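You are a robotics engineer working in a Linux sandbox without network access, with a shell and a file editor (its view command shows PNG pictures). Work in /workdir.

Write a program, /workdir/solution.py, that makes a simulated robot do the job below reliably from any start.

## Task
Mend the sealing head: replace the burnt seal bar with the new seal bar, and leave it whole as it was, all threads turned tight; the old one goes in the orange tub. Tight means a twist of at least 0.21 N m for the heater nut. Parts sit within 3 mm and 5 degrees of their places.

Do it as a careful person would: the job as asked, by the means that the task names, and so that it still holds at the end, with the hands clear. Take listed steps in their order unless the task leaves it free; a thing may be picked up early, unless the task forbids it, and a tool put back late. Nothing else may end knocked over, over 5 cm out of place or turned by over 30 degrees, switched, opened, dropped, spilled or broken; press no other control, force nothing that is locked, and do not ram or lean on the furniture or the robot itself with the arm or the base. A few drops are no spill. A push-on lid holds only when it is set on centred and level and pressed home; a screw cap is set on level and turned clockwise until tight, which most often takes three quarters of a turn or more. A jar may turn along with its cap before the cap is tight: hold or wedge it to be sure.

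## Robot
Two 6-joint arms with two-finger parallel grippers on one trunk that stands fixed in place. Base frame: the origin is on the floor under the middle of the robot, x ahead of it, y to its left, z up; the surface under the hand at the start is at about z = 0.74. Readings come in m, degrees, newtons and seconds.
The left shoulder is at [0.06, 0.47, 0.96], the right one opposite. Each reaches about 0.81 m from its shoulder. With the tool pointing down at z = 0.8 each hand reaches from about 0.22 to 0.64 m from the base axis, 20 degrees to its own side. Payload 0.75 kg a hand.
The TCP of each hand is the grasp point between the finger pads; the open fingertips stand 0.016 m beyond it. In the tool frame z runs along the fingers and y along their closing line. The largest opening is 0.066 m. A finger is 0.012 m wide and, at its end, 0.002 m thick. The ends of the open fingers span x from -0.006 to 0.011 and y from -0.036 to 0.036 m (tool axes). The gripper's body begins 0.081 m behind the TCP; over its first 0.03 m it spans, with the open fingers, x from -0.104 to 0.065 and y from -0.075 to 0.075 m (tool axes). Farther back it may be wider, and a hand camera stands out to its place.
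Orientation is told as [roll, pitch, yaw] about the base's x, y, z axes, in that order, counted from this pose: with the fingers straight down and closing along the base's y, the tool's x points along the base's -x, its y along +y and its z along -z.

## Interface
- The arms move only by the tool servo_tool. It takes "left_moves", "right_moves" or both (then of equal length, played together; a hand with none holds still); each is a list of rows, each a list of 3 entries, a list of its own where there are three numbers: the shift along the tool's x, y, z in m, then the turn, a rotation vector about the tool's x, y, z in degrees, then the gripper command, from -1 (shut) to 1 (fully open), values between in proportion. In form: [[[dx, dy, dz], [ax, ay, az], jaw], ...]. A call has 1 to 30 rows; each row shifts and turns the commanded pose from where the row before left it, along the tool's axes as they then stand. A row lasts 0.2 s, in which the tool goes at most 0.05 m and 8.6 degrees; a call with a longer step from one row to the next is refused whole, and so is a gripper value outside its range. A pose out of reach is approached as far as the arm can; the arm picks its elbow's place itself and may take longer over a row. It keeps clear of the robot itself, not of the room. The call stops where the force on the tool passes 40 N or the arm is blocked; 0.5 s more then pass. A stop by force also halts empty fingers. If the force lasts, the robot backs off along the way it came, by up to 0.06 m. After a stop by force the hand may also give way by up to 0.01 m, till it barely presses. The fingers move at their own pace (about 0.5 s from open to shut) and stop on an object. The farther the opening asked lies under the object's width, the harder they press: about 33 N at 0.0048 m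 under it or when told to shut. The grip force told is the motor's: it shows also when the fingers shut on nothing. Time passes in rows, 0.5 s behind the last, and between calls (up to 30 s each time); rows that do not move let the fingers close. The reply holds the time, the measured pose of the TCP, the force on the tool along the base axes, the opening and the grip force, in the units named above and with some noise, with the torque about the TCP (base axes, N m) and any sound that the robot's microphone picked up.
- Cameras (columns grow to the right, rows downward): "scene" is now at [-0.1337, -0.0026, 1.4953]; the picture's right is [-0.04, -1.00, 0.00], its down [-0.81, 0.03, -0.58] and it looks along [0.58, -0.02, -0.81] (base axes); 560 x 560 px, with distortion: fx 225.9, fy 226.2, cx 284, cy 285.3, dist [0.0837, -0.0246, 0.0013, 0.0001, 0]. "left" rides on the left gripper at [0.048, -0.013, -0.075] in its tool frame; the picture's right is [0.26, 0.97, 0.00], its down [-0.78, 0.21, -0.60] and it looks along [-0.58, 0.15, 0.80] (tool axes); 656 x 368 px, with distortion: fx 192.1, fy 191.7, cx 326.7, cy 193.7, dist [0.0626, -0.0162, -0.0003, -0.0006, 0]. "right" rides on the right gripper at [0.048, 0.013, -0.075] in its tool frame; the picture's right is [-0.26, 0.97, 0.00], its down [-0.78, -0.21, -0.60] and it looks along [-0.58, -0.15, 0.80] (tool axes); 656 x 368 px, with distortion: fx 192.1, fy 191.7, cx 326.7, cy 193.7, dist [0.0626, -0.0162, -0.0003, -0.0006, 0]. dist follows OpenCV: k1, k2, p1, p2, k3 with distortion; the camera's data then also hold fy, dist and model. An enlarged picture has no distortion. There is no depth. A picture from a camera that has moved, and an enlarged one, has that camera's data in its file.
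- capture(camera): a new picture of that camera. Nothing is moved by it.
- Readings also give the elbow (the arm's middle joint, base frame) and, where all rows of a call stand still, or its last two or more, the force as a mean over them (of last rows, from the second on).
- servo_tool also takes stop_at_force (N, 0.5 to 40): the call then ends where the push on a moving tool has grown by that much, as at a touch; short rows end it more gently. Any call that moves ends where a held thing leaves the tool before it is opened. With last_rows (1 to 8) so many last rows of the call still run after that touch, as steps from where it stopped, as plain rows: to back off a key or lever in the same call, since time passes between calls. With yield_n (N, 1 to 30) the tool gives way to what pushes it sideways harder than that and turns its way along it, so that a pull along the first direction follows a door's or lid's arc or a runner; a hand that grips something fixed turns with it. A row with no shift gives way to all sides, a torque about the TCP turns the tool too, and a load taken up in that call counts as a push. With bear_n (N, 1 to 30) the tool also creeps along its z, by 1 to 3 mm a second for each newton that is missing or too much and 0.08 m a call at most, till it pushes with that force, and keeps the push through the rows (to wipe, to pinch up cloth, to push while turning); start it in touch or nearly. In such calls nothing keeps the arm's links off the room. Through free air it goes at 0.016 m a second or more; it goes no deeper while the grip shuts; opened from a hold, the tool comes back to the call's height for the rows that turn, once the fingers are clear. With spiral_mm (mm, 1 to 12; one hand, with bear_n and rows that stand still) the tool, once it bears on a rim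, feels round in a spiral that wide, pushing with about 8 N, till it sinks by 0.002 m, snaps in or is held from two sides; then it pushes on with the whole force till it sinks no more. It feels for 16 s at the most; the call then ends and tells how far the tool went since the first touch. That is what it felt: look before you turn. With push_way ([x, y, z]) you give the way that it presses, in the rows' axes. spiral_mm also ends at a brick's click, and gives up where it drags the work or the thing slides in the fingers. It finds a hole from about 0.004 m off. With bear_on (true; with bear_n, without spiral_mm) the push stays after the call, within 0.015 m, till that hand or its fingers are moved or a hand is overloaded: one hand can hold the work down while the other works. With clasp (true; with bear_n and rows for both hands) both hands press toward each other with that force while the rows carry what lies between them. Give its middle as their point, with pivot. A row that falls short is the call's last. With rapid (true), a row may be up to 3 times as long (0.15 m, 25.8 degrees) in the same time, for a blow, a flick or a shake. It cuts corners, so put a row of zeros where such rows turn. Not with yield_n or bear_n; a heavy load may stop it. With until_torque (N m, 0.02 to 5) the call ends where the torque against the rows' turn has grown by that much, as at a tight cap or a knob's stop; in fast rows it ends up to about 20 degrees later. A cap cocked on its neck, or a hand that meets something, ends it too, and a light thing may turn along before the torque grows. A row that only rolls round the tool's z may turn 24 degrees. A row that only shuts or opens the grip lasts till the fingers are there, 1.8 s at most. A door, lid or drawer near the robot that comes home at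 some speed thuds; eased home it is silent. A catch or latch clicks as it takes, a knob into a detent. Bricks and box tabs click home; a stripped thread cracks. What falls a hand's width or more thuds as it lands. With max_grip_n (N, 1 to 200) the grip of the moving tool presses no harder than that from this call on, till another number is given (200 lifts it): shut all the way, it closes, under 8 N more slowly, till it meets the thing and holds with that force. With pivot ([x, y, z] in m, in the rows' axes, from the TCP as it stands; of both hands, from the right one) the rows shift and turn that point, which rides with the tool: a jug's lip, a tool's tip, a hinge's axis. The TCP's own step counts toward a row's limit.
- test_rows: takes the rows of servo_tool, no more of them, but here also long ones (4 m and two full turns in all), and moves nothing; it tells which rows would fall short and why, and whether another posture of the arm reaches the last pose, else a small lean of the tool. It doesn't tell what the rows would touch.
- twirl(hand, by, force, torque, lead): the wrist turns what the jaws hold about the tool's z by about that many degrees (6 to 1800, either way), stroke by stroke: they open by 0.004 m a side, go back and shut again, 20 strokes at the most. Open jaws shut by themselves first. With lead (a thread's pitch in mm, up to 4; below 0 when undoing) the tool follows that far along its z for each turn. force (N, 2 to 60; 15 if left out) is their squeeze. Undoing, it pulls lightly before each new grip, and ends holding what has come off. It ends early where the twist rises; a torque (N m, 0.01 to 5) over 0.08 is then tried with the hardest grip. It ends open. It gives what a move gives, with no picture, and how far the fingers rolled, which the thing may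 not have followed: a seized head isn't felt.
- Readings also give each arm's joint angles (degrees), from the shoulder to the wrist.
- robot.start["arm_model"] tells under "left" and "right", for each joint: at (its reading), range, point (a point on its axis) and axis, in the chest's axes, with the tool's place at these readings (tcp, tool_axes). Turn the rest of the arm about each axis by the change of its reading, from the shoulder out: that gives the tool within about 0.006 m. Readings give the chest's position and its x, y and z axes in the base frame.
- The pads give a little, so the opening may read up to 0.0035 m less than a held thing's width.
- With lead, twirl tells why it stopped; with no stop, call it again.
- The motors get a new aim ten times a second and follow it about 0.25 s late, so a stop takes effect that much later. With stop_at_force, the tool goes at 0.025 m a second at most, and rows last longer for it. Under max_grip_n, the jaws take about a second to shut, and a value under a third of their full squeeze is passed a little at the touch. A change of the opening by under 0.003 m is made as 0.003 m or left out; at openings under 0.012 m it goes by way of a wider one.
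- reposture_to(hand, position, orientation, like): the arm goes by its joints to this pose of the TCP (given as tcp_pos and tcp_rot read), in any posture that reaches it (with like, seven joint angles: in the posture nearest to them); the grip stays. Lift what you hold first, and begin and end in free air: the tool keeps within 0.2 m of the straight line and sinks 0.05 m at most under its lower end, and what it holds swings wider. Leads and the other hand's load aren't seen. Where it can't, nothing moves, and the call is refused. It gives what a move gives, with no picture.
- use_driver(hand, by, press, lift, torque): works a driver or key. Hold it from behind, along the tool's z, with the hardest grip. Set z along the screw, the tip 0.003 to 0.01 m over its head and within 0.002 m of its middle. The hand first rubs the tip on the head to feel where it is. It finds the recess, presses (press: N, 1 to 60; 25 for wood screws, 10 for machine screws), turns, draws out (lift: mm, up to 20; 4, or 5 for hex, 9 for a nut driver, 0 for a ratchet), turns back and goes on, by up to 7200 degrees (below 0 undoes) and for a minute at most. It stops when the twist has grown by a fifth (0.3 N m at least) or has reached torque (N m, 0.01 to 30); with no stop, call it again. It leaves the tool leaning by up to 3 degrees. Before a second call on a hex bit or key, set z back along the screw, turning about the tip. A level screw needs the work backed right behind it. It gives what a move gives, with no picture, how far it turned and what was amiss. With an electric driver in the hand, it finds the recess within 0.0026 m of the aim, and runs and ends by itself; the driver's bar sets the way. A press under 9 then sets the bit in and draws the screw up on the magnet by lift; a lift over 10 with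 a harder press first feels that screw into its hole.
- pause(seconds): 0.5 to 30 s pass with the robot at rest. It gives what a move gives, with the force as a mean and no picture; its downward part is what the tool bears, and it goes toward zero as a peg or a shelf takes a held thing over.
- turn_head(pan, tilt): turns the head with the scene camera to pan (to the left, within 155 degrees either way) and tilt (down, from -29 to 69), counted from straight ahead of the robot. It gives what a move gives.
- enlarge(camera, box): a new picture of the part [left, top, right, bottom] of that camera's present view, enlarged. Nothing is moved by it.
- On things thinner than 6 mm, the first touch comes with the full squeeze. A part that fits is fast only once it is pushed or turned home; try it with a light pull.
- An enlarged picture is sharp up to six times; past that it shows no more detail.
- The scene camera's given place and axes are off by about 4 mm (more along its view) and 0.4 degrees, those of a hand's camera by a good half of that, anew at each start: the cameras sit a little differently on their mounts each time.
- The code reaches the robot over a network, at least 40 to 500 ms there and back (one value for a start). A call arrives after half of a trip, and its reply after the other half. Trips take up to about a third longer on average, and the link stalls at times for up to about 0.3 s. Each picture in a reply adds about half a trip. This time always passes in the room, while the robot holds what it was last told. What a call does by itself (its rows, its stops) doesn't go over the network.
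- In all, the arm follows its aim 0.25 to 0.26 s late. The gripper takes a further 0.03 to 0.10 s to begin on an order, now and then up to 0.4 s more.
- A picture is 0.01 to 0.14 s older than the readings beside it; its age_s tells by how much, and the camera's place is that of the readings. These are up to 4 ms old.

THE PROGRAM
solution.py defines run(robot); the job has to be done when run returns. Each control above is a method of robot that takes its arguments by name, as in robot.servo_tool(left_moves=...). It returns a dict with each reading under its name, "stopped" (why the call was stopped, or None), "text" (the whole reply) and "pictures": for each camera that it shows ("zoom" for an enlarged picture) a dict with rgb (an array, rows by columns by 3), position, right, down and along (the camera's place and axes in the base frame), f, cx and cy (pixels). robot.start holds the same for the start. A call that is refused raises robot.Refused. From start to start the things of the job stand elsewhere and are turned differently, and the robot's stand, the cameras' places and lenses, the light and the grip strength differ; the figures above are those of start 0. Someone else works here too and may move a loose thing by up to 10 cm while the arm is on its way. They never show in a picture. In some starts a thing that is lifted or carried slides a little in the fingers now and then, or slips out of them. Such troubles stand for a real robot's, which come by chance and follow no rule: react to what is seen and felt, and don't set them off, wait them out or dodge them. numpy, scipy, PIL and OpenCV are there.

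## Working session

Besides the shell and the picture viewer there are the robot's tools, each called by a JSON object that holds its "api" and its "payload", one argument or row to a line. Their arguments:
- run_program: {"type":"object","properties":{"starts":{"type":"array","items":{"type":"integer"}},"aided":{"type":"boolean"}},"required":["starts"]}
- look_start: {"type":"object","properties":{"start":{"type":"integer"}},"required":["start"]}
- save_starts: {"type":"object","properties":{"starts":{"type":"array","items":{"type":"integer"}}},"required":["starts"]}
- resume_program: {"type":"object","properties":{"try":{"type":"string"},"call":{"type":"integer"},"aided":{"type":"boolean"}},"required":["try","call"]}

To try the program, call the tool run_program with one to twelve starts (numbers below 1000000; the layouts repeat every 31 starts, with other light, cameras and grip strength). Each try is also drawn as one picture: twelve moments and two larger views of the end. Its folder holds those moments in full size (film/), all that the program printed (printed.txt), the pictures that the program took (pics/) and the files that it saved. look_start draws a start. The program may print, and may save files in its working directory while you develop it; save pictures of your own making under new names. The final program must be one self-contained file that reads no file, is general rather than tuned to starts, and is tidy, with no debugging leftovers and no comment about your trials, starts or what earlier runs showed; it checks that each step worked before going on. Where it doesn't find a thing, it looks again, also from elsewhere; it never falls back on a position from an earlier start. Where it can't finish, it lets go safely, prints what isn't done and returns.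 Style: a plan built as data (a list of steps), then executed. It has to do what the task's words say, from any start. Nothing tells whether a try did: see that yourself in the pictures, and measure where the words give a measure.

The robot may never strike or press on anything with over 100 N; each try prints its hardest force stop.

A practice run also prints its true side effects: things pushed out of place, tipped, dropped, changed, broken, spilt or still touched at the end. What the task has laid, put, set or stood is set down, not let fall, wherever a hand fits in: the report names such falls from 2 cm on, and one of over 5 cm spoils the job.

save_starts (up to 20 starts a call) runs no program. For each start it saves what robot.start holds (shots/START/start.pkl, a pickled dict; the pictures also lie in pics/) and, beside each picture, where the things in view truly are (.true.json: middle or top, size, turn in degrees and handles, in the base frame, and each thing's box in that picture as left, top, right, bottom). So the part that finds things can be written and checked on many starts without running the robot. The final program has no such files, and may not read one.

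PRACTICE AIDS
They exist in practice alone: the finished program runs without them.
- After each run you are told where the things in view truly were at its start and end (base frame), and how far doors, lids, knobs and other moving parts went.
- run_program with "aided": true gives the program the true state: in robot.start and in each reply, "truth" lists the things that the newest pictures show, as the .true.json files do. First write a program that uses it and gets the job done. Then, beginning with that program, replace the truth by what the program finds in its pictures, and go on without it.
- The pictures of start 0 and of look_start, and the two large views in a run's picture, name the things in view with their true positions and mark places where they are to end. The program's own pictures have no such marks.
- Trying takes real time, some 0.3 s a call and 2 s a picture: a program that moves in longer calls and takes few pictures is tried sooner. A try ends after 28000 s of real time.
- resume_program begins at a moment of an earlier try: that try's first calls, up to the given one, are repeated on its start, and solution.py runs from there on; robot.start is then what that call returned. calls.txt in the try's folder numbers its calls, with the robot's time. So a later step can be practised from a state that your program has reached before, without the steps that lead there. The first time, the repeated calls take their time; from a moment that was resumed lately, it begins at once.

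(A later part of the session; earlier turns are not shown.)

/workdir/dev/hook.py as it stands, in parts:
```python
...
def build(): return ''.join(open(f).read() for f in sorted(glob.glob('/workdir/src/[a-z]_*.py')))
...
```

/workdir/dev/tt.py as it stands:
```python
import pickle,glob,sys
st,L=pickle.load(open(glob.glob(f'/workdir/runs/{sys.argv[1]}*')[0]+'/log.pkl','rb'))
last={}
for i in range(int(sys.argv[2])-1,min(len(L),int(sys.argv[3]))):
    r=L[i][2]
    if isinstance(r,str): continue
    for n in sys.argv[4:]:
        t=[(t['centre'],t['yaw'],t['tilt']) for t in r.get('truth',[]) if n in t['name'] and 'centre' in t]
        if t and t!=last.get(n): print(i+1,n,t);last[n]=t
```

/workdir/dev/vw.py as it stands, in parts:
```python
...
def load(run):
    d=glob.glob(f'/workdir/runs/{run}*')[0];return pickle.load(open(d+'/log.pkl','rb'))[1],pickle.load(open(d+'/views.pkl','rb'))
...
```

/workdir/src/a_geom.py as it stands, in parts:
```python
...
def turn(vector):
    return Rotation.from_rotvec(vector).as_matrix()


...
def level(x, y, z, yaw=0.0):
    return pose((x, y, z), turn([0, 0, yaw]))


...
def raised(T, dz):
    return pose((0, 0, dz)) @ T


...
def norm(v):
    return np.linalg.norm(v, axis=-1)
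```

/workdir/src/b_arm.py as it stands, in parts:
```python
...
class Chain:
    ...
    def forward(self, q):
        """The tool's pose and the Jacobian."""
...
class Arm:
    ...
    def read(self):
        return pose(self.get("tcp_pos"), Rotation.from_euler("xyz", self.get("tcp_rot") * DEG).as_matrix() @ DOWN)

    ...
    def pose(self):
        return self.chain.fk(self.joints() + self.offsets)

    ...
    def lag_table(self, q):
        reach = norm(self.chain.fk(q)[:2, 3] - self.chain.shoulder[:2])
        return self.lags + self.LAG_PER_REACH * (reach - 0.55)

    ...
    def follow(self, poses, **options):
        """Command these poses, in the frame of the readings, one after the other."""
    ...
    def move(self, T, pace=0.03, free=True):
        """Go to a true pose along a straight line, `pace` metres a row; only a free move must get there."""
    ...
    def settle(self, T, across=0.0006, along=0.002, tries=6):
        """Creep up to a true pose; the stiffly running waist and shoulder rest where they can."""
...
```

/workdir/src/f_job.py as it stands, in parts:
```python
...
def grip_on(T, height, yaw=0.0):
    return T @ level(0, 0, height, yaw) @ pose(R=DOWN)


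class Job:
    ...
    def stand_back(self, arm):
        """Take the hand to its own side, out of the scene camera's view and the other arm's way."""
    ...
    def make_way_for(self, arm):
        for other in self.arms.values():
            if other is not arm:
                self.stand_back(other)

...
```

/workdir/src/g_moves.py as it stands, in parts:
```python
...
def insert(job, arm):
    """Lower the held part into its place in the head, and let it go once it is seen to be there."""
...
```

```bash
cd /workdir; awk '/set the left nut/{f=1} f' runs/025_start0/printed.txt | cut -c1-140 | head -62; python3 dev/tt.py 025 375 435 nut | cut -c1-70 | head -60
```

```text
set the left nut on its stud
 [step 13 call 363 t 689.8]
  364 r mv [314. -44. 872.] e [ 0.2  0.5  1.6  0.1 -0.1  0. ] F [-0. -0. -4.] w 0.0383
  365 r mv [ 282. -438.  948.] e [ 1.6  2.  -1.7  0.6 -0.2  0.1] F [ 6.  1. -1.] w 0.0383
  368 locate left nut 1.16 [411. 192. 743.]
  369 l mv [410. 196. 851.] e [-0.9  4.2  0.6 -0.  -0.1  0.1] F [-6.  4.  2.] w 0.0485
  370 see left nut 0.77 [ 1.8  2.2 -1. ] [0.5 0.2 1. ]
  371 l mv [414. 192. 797.] e [ 0.  -0.7  3.  -0.2 -0.4 -0.5] F [ 2. -1.  3.] w 0.0485
  372 see left nut 0.83 [ 0.7 -0.2 -1.3] [0.4 0.3 2. ]
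  373 l mv [412. 191. 762.] e [-1.6 -0.9 -1.  -0.1  0.1  0.2] F [-4.  4.  3.] w 0.0485
  375 l st [414. 192. 763.] e [-0.  -0.3  0.3  0.3  0.1 -0.2] F [-5.  4.  2.] w 0.0485
  377 l mv [415. 190. 858.] e [ 0.2 -1.2  0.4 -0.1  0.1 -0.4] F [ 0.  0. -6.] w 0.0281
  378 load 0.84 [-1.  -1.4  0.3] [-0.  -0.2 -0. ]
      held [-0.6 -1.4 22.8] tilt 0.2
  379 l mv [398.  22. 855.] e [-0.2 -0.8 -2.7  0.2  0.1  0. ] F [-7. 10. -1.] w 0.0281
  380 see head 0.72 [-7.7  0.7 -0.3] [-0.5  0.6  1.1]
  381 l mv [407.  24. 848.] e [ 2.5 -1.   1.2 -0.1 -0.3  0.4] F [ 1. -2.  2.] w 0.0281
  382 load 0.81 [0.2 0.1 1.1] [-0.  0. -0.]
      held [-0.3 -1.3 23.9] tilt 0.1
  383 see head 0.71 [ 0.1 -0.1  0. ] [-0.2  0.2  0. ]
  385 l st [404.  24. 847.] e [-0.1  0.4  0.9  0.3  0.2 -0.2] F [-6. 10. -1.] w 0.0281
  386 l mv! [406.  22. 838.] e [ 1.8 -1.   8.7 -0.3 -0.3 -0. ] F [-1.  3. 11.] w 0.0281
  388 load 0.70 [-2.5  0.4  1.9] [-0.   0.6  0. ]
      held [-2.6 -0.9 25.7] tilt 0.5
  389 see head 0.75 [-0.3 -0.1  0.1] [-0.1  0.1  0. ]
  390 l mv [408.  20. 848.] e [ 0.9 -1.6  0.3 -0.1  0.1 -0.1] F [ 0. -0. -4.] w 0.0281
  391 l mv [404.  24. 847.] e [ 1.3 -0.6 -2.4  0.1  0.2  0. ] F [  9. -13.  -2.] w 0.0281
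  392 load 0.74 [ 2.6 -0.6 -4.3] [-0.  -1.1  0. ]
      held [ 3.2 -1.6 21.2] tilt 9.3
  393 see head 0.70 [ 0.1  0.2 -0.4] [ 0.  -0.   0.1]
  399 l st [405.  24. 843.] e [ 0.1  0.8 -0.6  0.5 -0.2 -0.2] F [-6.  8. -0.] w 0.0281
  400 l mv! [407.  21. 836.] e [ 2.2 -1.7  9.3 -0.4 -0.7 -0.2] F [-1.  2.  8.] w 0.0281
  402 load 0.74 [-2.4 -0.4 -1.6] [-0.  -0.8  0. ]
      held [ 7.2 -2.  18.3] tilt 28.5
  403 see head 0.65 [-0.3  0.8  1.1] [0.3 0.2 0.4]
  404 l mv [405.  23. 843.] e [ 0.2  0.2  1.3 -0.2 -0.1  0. ] F [ 2. -1. -5.] w 0.0281
  405 l mv [402.  26. 846.] e [-0.1  0.1  2.5 -0.1 -0.1  0.1] F [ 6. -8. -3.] w 0.0281
  406 load 0.75 [ 0.2 -0.4 -0.1] [-0.  -0.5  0. ]
      held [ 7.3 -2.4 18.3] tilt 28.0
  407 see head 0.50 [-1.   2.8 -0.1] [ 1.4 -0.1 -0.7]
  410 l st [402.  29. 841.] e [-0.4 -0.1 -0.8  0.5 -0.1  0. ] F [-4.  8. -0.] w 0.0281
  411 l mv! [405.  26. 836.] e [ 3.2 -2.9 11.8 -1.  -1.1 -0.2] F [-1. -1. 12.] w 0.0281
  413 load 0.78 [-1.7  0.5  0.6] [-0.   0.8  0. ]
      held [ 9.  -1.9 17.5] tilt 38.8
  414 see head 0.58 [-0.1  0.9  0.4] [ 1.4 -0.1  0.2]
  415 l mv [403.  30. 843.] e [ 0.3  0.2  1.6 -0.1 -0.3 -0. ] F [ 2. -3. -5.] w 0.0281
  416 l mv [397.  36. 844.] e [ 0.2  1.1  0.5 -0.  -0.   0. ] F [ 5. -7. -4.] w 0.0281
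  417 load 0.86 [-0.7  0.1  0.4] [-0.  -0.1  0. ]
      held [ 8.3 -1.7 17.9] tilt 38.8
  418 see head 0.55 [-3.4  2.5 -1.2] [1.1 0.4 0.5]
  424 l st [396.  40. 838.] e [-1.6  0.8 -3.   1.   0.8 -0.2] F [-2.  2.  0.] w 0.0281
  425 l mv! [399.  41. 827.] e [ 1.7  1.7  3.1  0.3 -0.1  0. ] F [-7.  8. 12.] w 0.0281
  427 load 0.81 [-1.   0.4  1.2] [-0.   1.8  0. ]
      held [ 7.9 -1.3 18.8] tilt 40.5
  428 see head 0.49 [-2.7  2.   0.3] [0.1 0.2 0.2]
  431 l mv [386.  55. 853.] e [-0.1 -0.6  2.5 -0.2  0.  -0.2] F [ 5. -6. -5.] w 0.038
  432 see head 0.57 [ 0.6 -1.  -1.8] [ 0.9  0.3 -0.1]
  433 seat left nut rise 7.0 0.64 [-0.8  0.2 -0.4] [-0.4 -0.1  0. ]
      in hand [11.3 -0.9 52.1]
run the left nut down
 [step 14 call 433 t 784.7]
  434 l mv [402.  40. 893.] e [ 3.2  1.3 -3.9  0.7 -0.8  0.8] F [-7. 10. -1.] w 0.038
375 nut [([0.406, 0.191, 0.749], -95.0, 0), ([0.312, -0.044, 0.809], -
376 nut [([0.405, 0.19, 0.749], -95.0, 0), ([0.312, -0.044, 0.809], -8
377 nut [([0.406, 0.188, 0.843], -95.0, 0), ([0.312, -0.044, 0.809], -
378 nut [([0.406, 0.188, 0.844], -95.0, 1), ([0.312, -0.044, 0.809], -
379 nut [([0.387, 0.021, 0.841], -108.0, 0), ([0.312, -0.044, 0.809], 
380 nut [([0.388, 0.02, 0.841], -108.0, 0), ([0.312, -0.044, 0.809], -
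381 nut [([0.396, 0.025, 0.834], -107.0, 0), ([0.312, -0.044, 0.809], 
382 nut [([0.396, 0.025, 0.833], -107.0, 0), ([0.312, -0.044, 0.809], 
383 nut [([0.396, 0.025, 0.832], -107.0, 0), ([0.312, -0.044, 0.809], 
384 nut [([0.393, 0.027, 0.83], -107.0, 1), ([0.312, -0.044, 0.809], -
385 nut [([0.393, 0.026, 0.832], -107.0, 1), ([0.312, -0.044, 0.809], 
386 nut [([0.395, 0.025, 0.824], -108.0, 6), ([0.312, -0.044, 0.809], 
387 nut [([0.396, 0.024, 0.825], -108.0, 7), ([0.312, -0.044, 0.809], 
388 nut [([0.396, 0.024, 0.826], -108.0, 7), ([0.312, -0.044, 0.809], 
390 nut [([0.397, 0.023, 0.834], -108.0, 7), ([0.312, -0.044, 0.809], 
391 nut [([0.393, 0.027, 0.834], -108.0, 7), ([0.312, -0.044, 0.809], 
393 nut [([0.392, 0.027, 0.834], -108.0, 7), ([0.312, -0.044, 0.809], 
394 nut [([0.389, 0.031, 0.832], -108.0, 3), ([0.312, -0.044, 0.809], 
395 nut [([0.392, 0.026, 0.826], -108.0, 2), ([0.312, -0.044, 0.809], 
396 nut [([0.395, 0.023, 0.828], -108.0, 3), ([0.312, -0.044, 0.809], 
397 nut [([0.395, 0.023, 0.829], -107.0, 3), ([0.312, -0.044, 0.809], 
398 nut [([0.395, 0.026, 0.828], -107.0, 2), ([0.312, -0.044, 0.809], 
399 nut [([0.395, 0.025, 0.828], -108.0, 2), ([0.312, -0.044, 0.809], 
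400 nut [([0.396, 0.024, 0.822], -112.0, 18), ([0.312, -0.044, 0.809],
401 nut [([0.395, 0.025, 0.819], -112.0, 18), ([0.312, -0.044, 0.809],
404 nut [([0.396, 0.025, 0.83], -112.0, 18), ([0.312, -0.044, 0.809], 
405 nut [([0.394, 0.024, 0.834], -110.0, 1), ([0.312, -0.044, 0.809], 
406 nut [([0.394, 0.024, 0.834], -110.0, 2), ([0.312, -0.044, 0.809], 
408 nut [([0.397, 0.025, 0.829], -111.0, 2), ([0.312, -0.044, 0.809], 
409 nut [([0.396, 0.025, 0.827], -111.0, 2), ([0.312, -0.044, 0.809], 
410 nut [([0.396, 0.024, 0.828], -111.0, 2), ([0.312, -0.044, 0.809], 
411 nut [([0.399, 0.021, 0.824], -112.0, 8), ([0.312, -0.044, 0.809], 
412 nut [([0.399, 0.021, 0.824], -112.0, 9), ([0.312, -0.044, 0.809], 
415 nut [([0.399, 0.021, 0.832], -112.0, 8), ([0.312, -0.044, 0.809], 
416 nut [([0.393, 0.024, 0.834], -111.0, 2), ([0.312, -0.044, 0.809], 
417 nut [([0.393, 0.025, 0.834], -111.0, 2), ([0.312, -0.044, 0.809], 
418 nut [([0.392, 0.025, 0.834], -111.0, 2), ([0.312, -0.044, 0.809], 
419 nut [([0.391, 0.023, 0.834], -111.0, 4), ([0.312, -0.044, 0.809], 
420 nut [([0.393, 0.027, 0.828], -111.0, 2), ([0.312, -0.044, 0.809], 
421 nut [([0.393, 0.026, 0.828], -111.0, 2), ([0.312, -0.044, 0.809], 
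422 nut [([0.395, 0.025, 0.83], -111.0, 2), ([0.312, -0.044, 0.809], -
423 nut [([0.394, 0.024, 0.83], -111.0, 2), ([0.312, -0.044, 0.809], -
424 nut [([0.392, 0.026, 0.827], -111.0, 1), ([0.312, -0.044, 0.809], 
425 nut [([0.394, 0.027, 0.816], -111.0, 0), ([0.312, -0.044, 0.809], 
426 nut [([0.394, 0.027, 0.816], -112.0, 0), ([0.312, -0.044, 0.809], 
```

```bash
cd /workdir && cat > dev/jl.py <<'E'
"""joint level log: python3 dev/jl.py RUN side a b"""
import sys;sys.path.insert(0,'/workdir/dev')
from hook import *
exec(build())
def joints(run,side):
    d=glob.glob(f'/workdir/runs/{run}*')[0];st,L=pickle.load(open(d+'/log.pkl','rb'))
    class R: start=st
    job=Job(R);arm=job.arms[side];out=[]
    for i,(n,kw,r) in enumerate(L):
        if isinstance(r,str) or side+'_moves' not in kw: continue
        q0=arm.joints();c0=q0+arm.lag();job.reading=r
        for sh,by,_ in kw[side+'_moves']: arm.command=arm.command@pose(sh,turn(np.array(by)*DEG))
        if r['stopped']: arm.command=arm.read()
        q=arm.joints();out.append((i+1,q0,c0,q,q+arm.lag(),arm.read(),len(kw[side+'_moves']),r[side+'_contact_force'],r[side+'_grip_width']))
    return arm,out
if __name__=='__main__':
    arm,out=joints(sys.argv[1],sys.argv[2])
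    for i,q0,c0,q,c,T,n,F,w in out:
        if int(sys.argv[3])<=i<=int(sys.argv[4]): print(i,n,'dc',((c-c0)/DEG)[:5],'dq',((q-q0)/DEG)[:5],'lag',((c-q)/DEG)[:5],(T[:3,3]*1000).round(1))
    print(arm.chain.forward(out[-3][3])[1][:3]*1000*DEG)
E
python3 dev/jl.py 025 left 379 426
```

```text
379 8 dc [ 14.61  24.81 -40.6    0.05  18.21] dq [ 14.58  22.75 -40.88  -0.02  18.26] lag [ 0.01 -0.37  0.31 -0.05 -0.33] [390.6  19.9 853.2]
381 2 dc [-1.03  0.86  0.57 -0.47 -1.16] dq [-0.72  0.98 -0.5  -0.5  -0.51] lag [-0.3  -0.49  1.38 -0.01 -0.99] [398.9  23.4 846.2]
384 1 dc [ 0.54 -0.    0.38  0.    0.76] dq [ 0.18  0.2   0.32 -0.13  0.49] lag [ 0.06 -0.69  1.44  0.12 -0.72] [395.8  25.5 842.7]
385 1 dc [-0.   -0.   -1.35  0.14 -0.  ] dq [ 0.   -0.01 -0.48  0.08  0.26] lag [ 0.06 -0.68  0.57  0.18 -0.98] [396.3  24.3 845.2]
386 7 dc [-0.01  1.15  2.43  0.08 -3.15] dq [-0.08  0.37  1.09  0.02 -2.26] lag [ 0.12  0.1   1.91  0.24 -1.87] [398.   22.9 835.9]
387 1 dc [-0.25 -1.88 -1.09 -0.2   1.06] dq [-0.02  0.05 -0.45 -0.1   0.3 ] lag [-0.1  -1.83  1.27  0.14 -1.11] [399.   22.5 837.7]
390 4 dc [ 0.   -1.86 -1.43  0.    1.73] dq [-0.01  0.   -1.73  0.12  1.71] lag [-0.09 -3.7   1.57  0.01 -1.09] [399.9  20.9 846.5]
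391 2 dc [ 0.35 -1.62  3.73 -0.06 -1.78] dq [ 0.08 -1.43  2.88  0.   -1.24] lag [ 0.17 -3.9   2.42 -0.04 -1.64] [395.8  25.1 845.8]
394 2 dc [  0.22  -8.34  16.82  -0.64 -17.55] dq [  0.3   -8.93  17.62  -0.8  -17.81] lag [ 0.09 -3.3   1.61  0.12 -1.38] [390.2  29.8 844. ]
395 1 dc [-0.    4.87 -3.58 -0.23  1.69] dq [ 0.    1.62 -1.92  0.08  0.53] lag [ 0.09 -0.05 -0.05 -0.2  -0.22] [392.9  25.6 838.5]
396 1 dc [-0.   -0.   -0.42 -0.25 -0.95] dq [ 0.03  0.35 -0.91 -0.25 -0.03] lag [ 0.06 -0.4   0.44 -0.2  -1.14] [395.7  22.5 840.1]
397 1 dc [-0.   -0.    0.   -0.09  1.02] dq [-0.    0.17 -0.46 -0.02  0.4 ] lag [ 0.06 -0.57  0.9  -0.27 -0.52] [396.2  22.1 840.7]
398 1 dc [ 0.   -0.    0.    0.    0.59] dq [-0.01 -0.01  0.06 -0.37  0.58] lag [ 0.07 -0.56  0.84  0.11 -0.51] [396.   24.7 840.3]
399 1 dc [ 0.   -0.    0.    0.36 -0.63] dq [ 0.01  0.02 -0.06  0.16  0.01] lag [ 0.07 -0.58  0.9   0.31 -1.15] [395.7  24.2 840.4]
400 6 dc [-0.09  1.54  1.39  0.26 -2.53] dq [-0.05  0.54  0.53  0.1  -2.1 ] lag [ 0.03  0.42  1.76  0.47 -1.58] [397.5  21.5 833.2]
401 1 dc [-0.15 -2.18 -0.92 -0.46  0.78] dq [-0.03  0.17  0.3   0.   -0.28] lag [-0.09 -1.94  0.53  0.   -0.52] [397.1  22.5 830. ]
404 4 dc [ 0.   -2.11 -0.62  0.01  1.34] dq [-0.04 -1.03 -0.31  0.03  1.15] lag [-0.05 -3.01  0.23 -0.02 -0.33] [397.4  22.8 841.2]
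405 4 dc [  0.79 -10.19  23.97  -3.96 -32.21] dq [  0.68 -10.41  23.14  -4.04 -31.37] lag [ 0.06 -2.79  1.06  0.06 -1.18] [390.4  22.3 843.7]
408 1 dc [-0.72  3.34  0.18  1.08 -1.29] dq [-0.53  0.41  0.6   0.89 -1.84] lag [-0.13  0.14  0.65  0.25 -0.63] [393.3  23.1 838.9]
409 1 dc [ 0.39 -0.    0.    0.12 -0.15] dq [-0.    0.2   0.12  0.7  -0.17] lag [ 0.26 -0.05  0.53 -0.33 -0.62] [391.9  23.  836.4]
410 1 dc [ 0.15 -0.   -1.04 -0.55  1.24] dq [ 0.35  0.13 -0.78 -1.42  1.15] lag [ 0.06 -0.19  0.26  0.54 -0.52] [392.1  21.8 838.2]
411 7 dc [-0.52  1.91  1.37  0.22 -3.16] dq [-0.25  0.61  0.54  0.36 -2.92] lag [-0.21  1.12  1.09  0.41 -0.75] [395.   18.6 833.7]
412 1 dc [ 0.13 -2.52 -0.55 -0.19  0.08] dq [ 0.01  0.03 -0.01  0.1  -0.02] lag [-0.09 -1.43  0.55  0.12 -0.66] [394.8  18.4 833.5]
415 3 dc [ 0.   -2.07 -0.55  0.18  1.06] dq [ 0.01 -0.88  0.02 -0.19  0.57] lag [-0.1  -2.61 -0.02  0.48 -0.17] [395.2  18.6 841.1]
416 3 dc [  0.29  -3.36  11.69 -11.17 -18.03] dq [  0.34  -3.47  11.02 -10.83 -17.49] lag [-0.15 -2.51  0.65  0.15 -0.71] [385.7  22.1 842.3]
419 1 dc [ 0.    0.    1.46 -6.27 -3.03] dq [ 0.01 -0.09  1.27 -3.62 -2.89] lag [-0.16 -2.42  0.84 -2.5  -0.85] [384.1  20.9 841.8]
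420 1 dc [-0.    3.14 -1.56 -1.21  2.32] dq [ 0.03  0.65 -0.75 -2.41  2.02] lag [-0.19  0.07  0.03 -1.3  -0.55] [386.2  24.1 836.4]
421 1 dc [ 0.   -0.   -0.39  2.51  0.34] dq [-0.03  0.03 -0.22  0.92  0.25] lag [-0.16  0.04 -0.14  0.3  -0.46] [386.7  23.8 836.8]
422 1 dc [ 0.   -0.   -0.25  1.48 -0.  ] dq [-0.01  0.12 -0.56  0.58  0.44] lag [-0.15 -0.08  0.17  1.2  -0.89] [388.2  22.4 838.1]
423 1 dc [ 0.   -0.    0.62  1.25 -0.28] dq [ 0.01  0.04  0.15  1.23 -0.72] lag [-0.15 -0.12  0.64  1.22 -0.46] [387.2  20.9 838.1]
424 1 dc [-0.   -0.   -0.    0.09  0.8 ] dq [ 0.04 -0.02  0.03  1.6   1.07] lag [-0.19 -0.1   0.61 -0.28 -0.73] [385.6  23.5 835.7]
425 5 dc [-0.1   2.1   0.93 -8.53 -3.75] dq [-0.26  1.43  0.73 -7.1  -3.03] lag [-0.03  0.57  0.82 -1.71 -1.45] [387.1  23.7 824.5]
426 1 dc [-0.05 -1.82 -0.4   1.61  0.76] dq [-0.   -0.    0.1  -0.59 -0.19] lag [-0.08 -1.25  0.32  0.48 -0.49] [387.   23.7 824.4]
[[-7.79 -1.36 -3.61 -0.37 -0.06  0.  ]
 [-5.7   1.94  5.14 -0.1   2.91  0.  ]
 [-0.   -9.65 -6.02 -0.14 -1.93 -0.  ]]
```

View /workdir/runs/025_start0/v435.jpg

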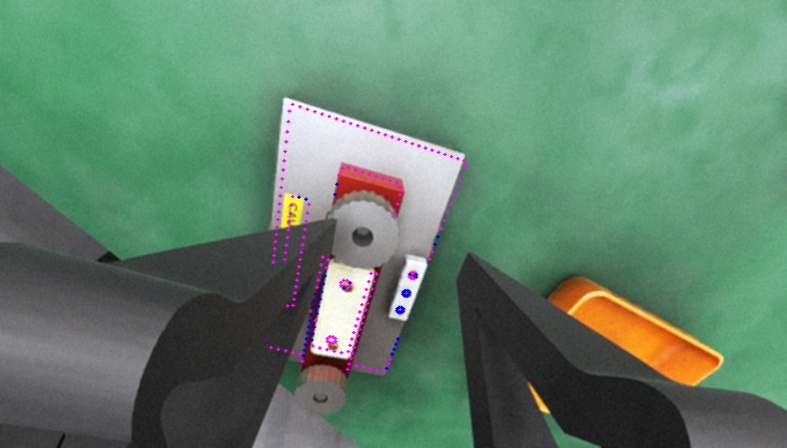

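```bash
cd /workdir && python3 - <<'E'
import pickle,numpy as np
C=pickle.load(open('runs/025_start0/ck.pkl','rb'))
for k,(n,S) in C.items(): print(k,n,*[np.degrees(S['arms'][s][0]['offsets']).round(1) for s in('left','right')],S['things']['head']['pose'][:2,3].round(4) if S['things']['head']['pose'] is not None else '')
print(np.degrees(C[13][1]['arms']['left'][0]['lags']).round(2),np.degrees(C[13][1]['arms']['right'][0]['lags']).round(2),sep='\n')
E
python3 dev/jl.py 025 left 219 236;python3 dev/jl.py 025 right 283 296
```

```text
0 0 [0. 0. 0. 0. 0. 0.] [0. 0. 0. 0. 0. 0.] 
1 4 [0. 0. 0. 0. 0. 0.] [0. 0. 0. 0. 0. 0.] 
2 7 [0. 0. 0. 0. 0. 0.] [0. 0. 0. 0. 0. 0.] [0.454  0.0896]
3 23 [-1.9 -0.1 -0.4  3.2 -0.2 -0.7] [0. 0. 0. 0. 0. 0.] [ 0.3498 -0.003 ]
4 77 [-1.9 -0.  -0.4  3.8 -0.4 -0.7] [0. 0. 0. 0. 0. 0.] [ 0.3591 -0.0085]
5 91 [-1.9 -0.1 -0.3  3.8 -0.  -0.7] [0. 0. 0. 0. 0. 0.] [ 0.3569 -0.0061]
6 141 [-1.9 -0.1 -0.3  3.8 -0.  -0.7] [ 0.5 -0.4 -0.  -1.8  0.8  2.7] [ 0.352  -0.0075]
7 155 [-1.9 -0.1 -0.3  3.8 -0.  -0.7] [ 0.5 -0.4 -0.1 -1.7  0.8  2.7] [ 0.3519 -0.0072]
8 177 [-1.9 -0.1 -0.3  3.8 -0.  -0.7] [ 0.5 -0.2 -0.2 -1.3  0.3  2.7] [ 0.3538 -0.0059]
9 203 [-1.9 -0.1 -0.3  3.8 -0.  -0.7] [ 0.5 -0.2 -0.1 -1.2  0.4  2.7] [ 0.354 -0.007]
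10 237 [-1.9 -0.  -0.4  3.2 -0.3 -0.7] [ 0.5 -0.2 -0.1 -1.2  0.4  2.7] [ 0.3612 -0.0065]
11 266 [-1.9 -0.  -0.4  3.2 -0.3 -0.7] [ 0.5 -0.2 -0.1 -1.3  0.5  2.7] [ 0.3531 -0.0071]
12 298 [-1.9 -0.  -0.4  3.2 -0.3 -0.7] [ 0.5 -0.5  0.1 -1.3  1.2  2.7] [ 0.3515 -0.0111]
13 363 [-1.9 -0.  -0.4  3.2 -0.3 -0.7] [ 0.5 -0.3 -0.  -0.7  0.8  2.7] [ 0.3565 -0.013 ]
14 433 [-1.9 -1.6  0.6  5.2  3.4  0. ] [ 0.5 -0.3 -0.  -0.7  0.8  2.7] [0.3601 0.0017]
[[-0.11 -0.5   0.93  0.08 -0.44 -0.  ]
 [-0.57 -3.21  0.61 -0.16 -0.98 -0.24]]
[[-0.13  0.4   0.4   0.12 -0.14  0.07]
 [-0.38 -2.29 -0.57 -0.23 -0.6  -0.24]]
219 8 dc [-0.01 -6.55 -1.17 -0.03  5.7 ] dq [-0.22 -4.43 -0.46  0.12  5.36] lag [-0.28 -1.87 -0.45 -0.48  0.01] [374.4 334.  799.5]
221 18 dc [ 35.48  35.56 -66.51  -0.41  32.04] dq [ 35.22  34.23 -67.27  -0.97  32.37] lag [-0.01 -0.54  0.31  0.09 -0.32] [353.4  -7.7 812.4]
223 3 dc [-0.9   1.68 -0.44  0.75 -1.46] dq [-0.7   1.53 -1.02  0.77 -0.89] lag [-0.2  -0.39  0.89  0.07 -0.89] [359.   -8.9 802.3]
226 1 dc [-0.24 -0.    0.89  1.37 -0.2 ] dq [-0.18  0.23  0.34  1.31 -0.18] lag [-0.27 -0.63  1.44  0.13 -0.91] [355.8  -8.7 798.1]
227 1 dc [-0.   -2.34  1.07 -0.   -0.5 ] dq [-0.04 -0.01  1.32 -0.02 -0.59] lag [-0.22 -2.95  1.19  0.15 -0.82] [353.8  -4.5 791.7]
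228 1 dc [-0.   -0.49 -0.82  0.18 -0.  ] dq [-0.09 -0.01 -0.61  0.16  0.27] lag [-0.14 -3.43  0.99  0.16 -1.1 ] [355.2  -6.2 794.8]
229 1 dc [ 0.31 -0.47  0.43 -0.35 -0.25] dq [ 0.09 -0.25  0.03 -0.16 -0.24] lag [ 0.08 -3.66  1.38 -0.02 -1.11] [355.6  -7.6 797.1]
230 1 dc [-0.   -0.    0.    0.29  1.04] dq [ 0.07 -0.14  0.24  0.05  0.29] lag [ 0.   -3.51  1.14  0.21 -0.36] [353.9  -6.5 797.3]
231 1 dc [-0.   -0.    0.   -0.38 -0.63] dq [ 0.05  0.02 -0.05  0.01  0.13] lag [-0.05 -3.53  1.19 -0.18 -1.11] [353.3  -6.6 797.4]
232 7 dc [-0.09  4.22  0.72 -0.02 -2.12] dq [-0.02  0.84  0.45 -0.15 -1.49] lag [-0.11 -0.15  1.46 -0.04 -1.74] [354.1  -6.6 786.9]
233 1 dc [-0.04 -1.85 -0.36  0.07  1.07] dq [-0.01  0.36 -0.14 -0.   -0.22] lag [-0.14 -2.36  1.24  0.03 -0.45] [354.4  -6.9 784.1]
234 1 dc [ 0.  0. -0. -0.  0.] dq [-0.05 -0.06  0.06 -0.05  0.4 ] lag [-0.09 -2.3   1.17  0.08 -0.86] [354.2  -5.2 784.4]
235 5 dc [-0.04 -3.49 -1.56 -0.01  4.14] dq [-0.02 -2.65 -0.99  0.06  3.74] lag [-0.1  -3.14  0.6   0.01 -0.46] [354.   -4.6 815.4]
[[-7.79 -1.36 -3.61 -0.37 -0.06  0.  ]
 [-5.7   1.94  5.14 -0.1   2.91  0.  ]
 [-0.   -9.65 -6.02 -0.14 -1.93 -0.  ]]
283 8 dc [-14.22  20.9  -32.1   -0.01  14.02] dq [-14.16  18.66 -31.52   0.21  13.94] lag [-0.37  0.58 -1.21  0.03  0.16] [309.8 -42.4 858.5]
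285 3 dc [ 0.46  1.07  2.58  0.08 -3.44] dq [ 0.19  1.24  1.28  0.16 -2.71] lag [-0.1   0.42  0.09 -0.04 -0.57] [311.5 -43.5 841.7]
288 1 dc [ 0.   -0.    0.   -0.21 -0.76] dq [ 0.06  0.03  0.48 -0.17 -1.24] lag [-0.16  0.39 -0.4  -0.09 -0.1 ] [312.2 -42.2 839.2]
289 1 dc [ 0.   -0.   -0.83 -0.21  0.59] dq [ 0.07  0.16 -0.45 -0.34  0.38] lag [-0.24  0.23 -0.78  0.04  0.11] [312.3 -41.2 839.9]
290 7 dc [-0.03  1.48  2.01  0.02 -2.9 ] dq [-0.03  0.99  0.84  0.05 -2.13] lag [-0.24  0.72  0.39  0.02 -0.66] [312.3 -40.8 827.4]
291 1 dc [-0.06 -1.63 -0.7   0.23  0.59] dq [-0.03 -0.04  0.05  0.   -0.01] lag [-0.27 -0.87 -0.36  0.25 -0.06] [312.  -40.8 827.5]
294 1 dc [-0.03 -0.04  0.05  0.   -0.01] dq [-0.02 -0.   -0.1   0.11  0.11] lag [-0.28 -0.91 -0.21  0.14 -0.18] [312.3 -40.7 828. ]
295 1 dc [ 0.  0. -0. -0.  0.] dq [-0.02 -0.01 -0.06  0.11  0.08] lag [-0.26 -0.89 -0.15  0.02 -0.25] [312.5 -40.7 828.4]
296 5 dc [-0.02 -3.89 -2.41 -0.01  4.63] dq [-0.03 -2.53 -2.09 -0.05  4.52] lag [-0.25 -2.26 -0.47  0.06 -0.14] [312.9 -39.5 860.2]
[[ 7.48 -0.95 -2.82  2.74 -1.73  0.  ]
 [-4.42 -1.63 -4.85 -1.57 -3.02 -0.  ]
 [ 0.   -8.69 -4.85  0.05 -0.07  0.  ]]
```

```bash
cd /workdir && cat > solution.py <<'E'
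import sys;sys.path.insert(0,'/workdir/dev')
from hook import *
exec(build())
def run(robot):
    job=Job(robot);rng=np.random.default_rng(0)
    for a in job.arms.values(): job.stand_back(a)
    for side,xy in(('left',(.39,.03)),('right',(.33,-.03))):
        arm=job.arms[side];ch=arm.chain;job.make_way_for(arm);res={}
        for k in range(18):
            T=grip_on(level(xy[0]+rng.uniform(-.006,.006),xy[1]+rng.uniform(-.006,.006),.9),0,.4)
            arm.move(raised(T,.02));arm.move(T,.01);n=job.reading['time_s'];ok=arm.settle(T,.0005)
            A=arm.pose();q=arm.joints();J=ch.forward(q)[1];mode='ACD'[k%3]
            d=J[:3,1]/-J[2,1]
            if mode=='A': arm.move(raised(A,-.009),.003,free=False);d=np.array([0,0,-1.])
            else:
                lag=arm.lag();tb=arm.lag_table(q)
                if mode=='D': lag=(lag+tb.mean(0))/2
                lag[1]=tb[0,1];e=np.eye(6)[1]*.009/-J[2,1]
                arm.follow([ch.fk(q+lag+e*s) for s in(0,.33,.67,1)])
            B=arm.pose();m=B[:3,3]-A[:3,3];dev=(m+d*m[2])[:2];r=A[:2,3]-ch.shoulder[:2];r/=norm(r)
            print(side,mode,ok,'settle err %.1f'%(1000*norm(gap(A,T)[:2])),'dz %.1f rad %.1f tan %.1f'%(m[2]*1000,dev@r*1000,(r[0]*dev[1]-r[1]*dev[0])*1000))
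E
```

```text
(no output)
```

{"api": "run_program", "payload": {
  "starts": [0],
  "aided": true
}}

```text
start 0: the program ran to its end; ended at 333 s after 233 calls; force stops 0; side effects: none; picture: runs/026_start0/film.png
truly, at the start (base frame, m): head carrier middle [0.444, 0.085, 0.778], turned -135.0 degrees; new seal bar middle [0.374, 0.334, 0.758], turned -7.0 degrees; heater block middle [0.444, 0.085, 0.795], turned -135.0 degrees; heater nut middle [0.482, 0.123, 0.809], turned -135.0 degrees; heater nut middle [0.405, 0.047, 0.809], turned -135.0 degrees; burnt seal bar middle [0.444, 0.085, 0.772], turned -135.0 degrees; orange tub top [0.469, -0.193, 0.743], turned -61.0 degrees; orange tub middle [0.469, -0.193, 0.757], turned -61.0 degrees; repair kit board middle [0.397, 0.381, 0.744], turned -83.0 degrees; leaflet middle [0.72, 0.081, 0.873], turned -84.0 degrees
truly, at the end (base frame, m): head carrier middle [0.444, 0.085, 0.778], turned -135.0 degrees; new seal bar middle [0.374, 0.334, 0.758], turned -7.0 degrees; heater block middle [0.444, 0.085, 0.795], turned -135.0 degrees; heater nut middle [0.482, 0.123, 0.809], turned -135.0 degrees; heater nut middle [0.405, 0.047, 0.809], turned -135.0 degrees; burnt seal bar middle [0.444, 0.085, 0.772], turned -135.0 degrees; orange tub top [0.469, -0.193, 0.743], turned -61.0 degrees; repair kit board middle [0.397, 0.381, 0.744], turned -83.0 degrees; orange tub middle [0.469, -0.193, 0.757], turned -61.0 degrees; leaflet middle [0.72, 0.081, 0.873], turned -84.0 degrees
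left A True settle err 0.4 dz -9.1 rad -0.1 tan 0.3
left C True settle err 0.5 dz -9.1 rad 0.0 tan 0.7
left D True settle err 0.3 dz -15.2 rad -1.4 tan 0.2
left A True settle err 0.1 dz -8.0 rad -0.2 tan 0.1
left C True settle err 0.3 dz -5.8 rad 1.1 tan -0.4
left D True settle err 0.4 dz -9.1 rad -1.0 tan -0.4
left A True settle err 0.2 dz -9.3 rad -0.6 tan -0.5
left C True settle err 0.1 dz -6.6 rad 0.4 tan 0.1
left D True settle err 0.1 dz -7.7 rad 0.1 tan 0.2
left A False settle err 0.4 dz -8.3 rad -0.2 tan 0.3
left C True settle err 0.3 dz -10.2 rad 0.2 tan 0.1
left D True settle err 0.2 dz -7.0 rad 0.2 tan -0.1
left A True settle err 0.4 dz -8.9 rad -1.0 tan -0.1
left C False settle err 1.2 dz -4.1 rad 0.7 tan 0.2
left D True settle err 0.2 dz -7.0 rad 0.5 tan -0.0
left A False settle err 0.9 dz -5.4 rad 0.3 tan 0.5
left C False settle err 1.5 dz -5.1 rad 0.4 tan -0.7
left D True settle err 0.3 dz -7.9 rad 0.7 tan -0.2
right A True settle err 0.5 dz -11.2 rad 0.5 tan -1.4
right C False settle err 0.7 dz -9.4 rad 1.1 tan 0.1
right D True settle err 0.5 dz -8.4 rad 0.5 tan 0.2
right A True settle err 0.3 dz -7.8 rad 0.3 tan -0.1
right C False settle err 0.2 dz -9.8 rad -0.8 tan 0.6
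right D False settle err 0.7 dz -9.7 rad -0.9 tan -0.5
right A True settle err 0.4 dz -8.6 rad 0.0 tan 0.1
right C False settle err 0.4 dz -11.3 rad -0.0 tan -0.8
right D True settle err 0.2 dz -8.4 rad 0.2 tan -0.1
right A True settle err 0.3 dz -9.6 rad -2.0 tan -0.3
right C False settle err 0.0 dz -10.2 rad -1.0 tan -0.9
right D False settle err 0.5 dz -8.7 rad -0.1 tan 0.3
right A True settle err 0.3 dz -9.4 rad 0.3 tan 0.3
right C True settle err 0.4 dz -10.7 rad 0.2 tan -0.2
right D True settle err 0.4 dz -9.1 rad -0.5 tan -0.2
right A True settle err 0.2 dz -8.5 rad -0.2 tan -0.1
right C True settle err 0.3 dz -7.2 rad 0.1 tan 0.3
right D True settle err 0.4 dz -6.0 rad 1.4 tan 0.1
```

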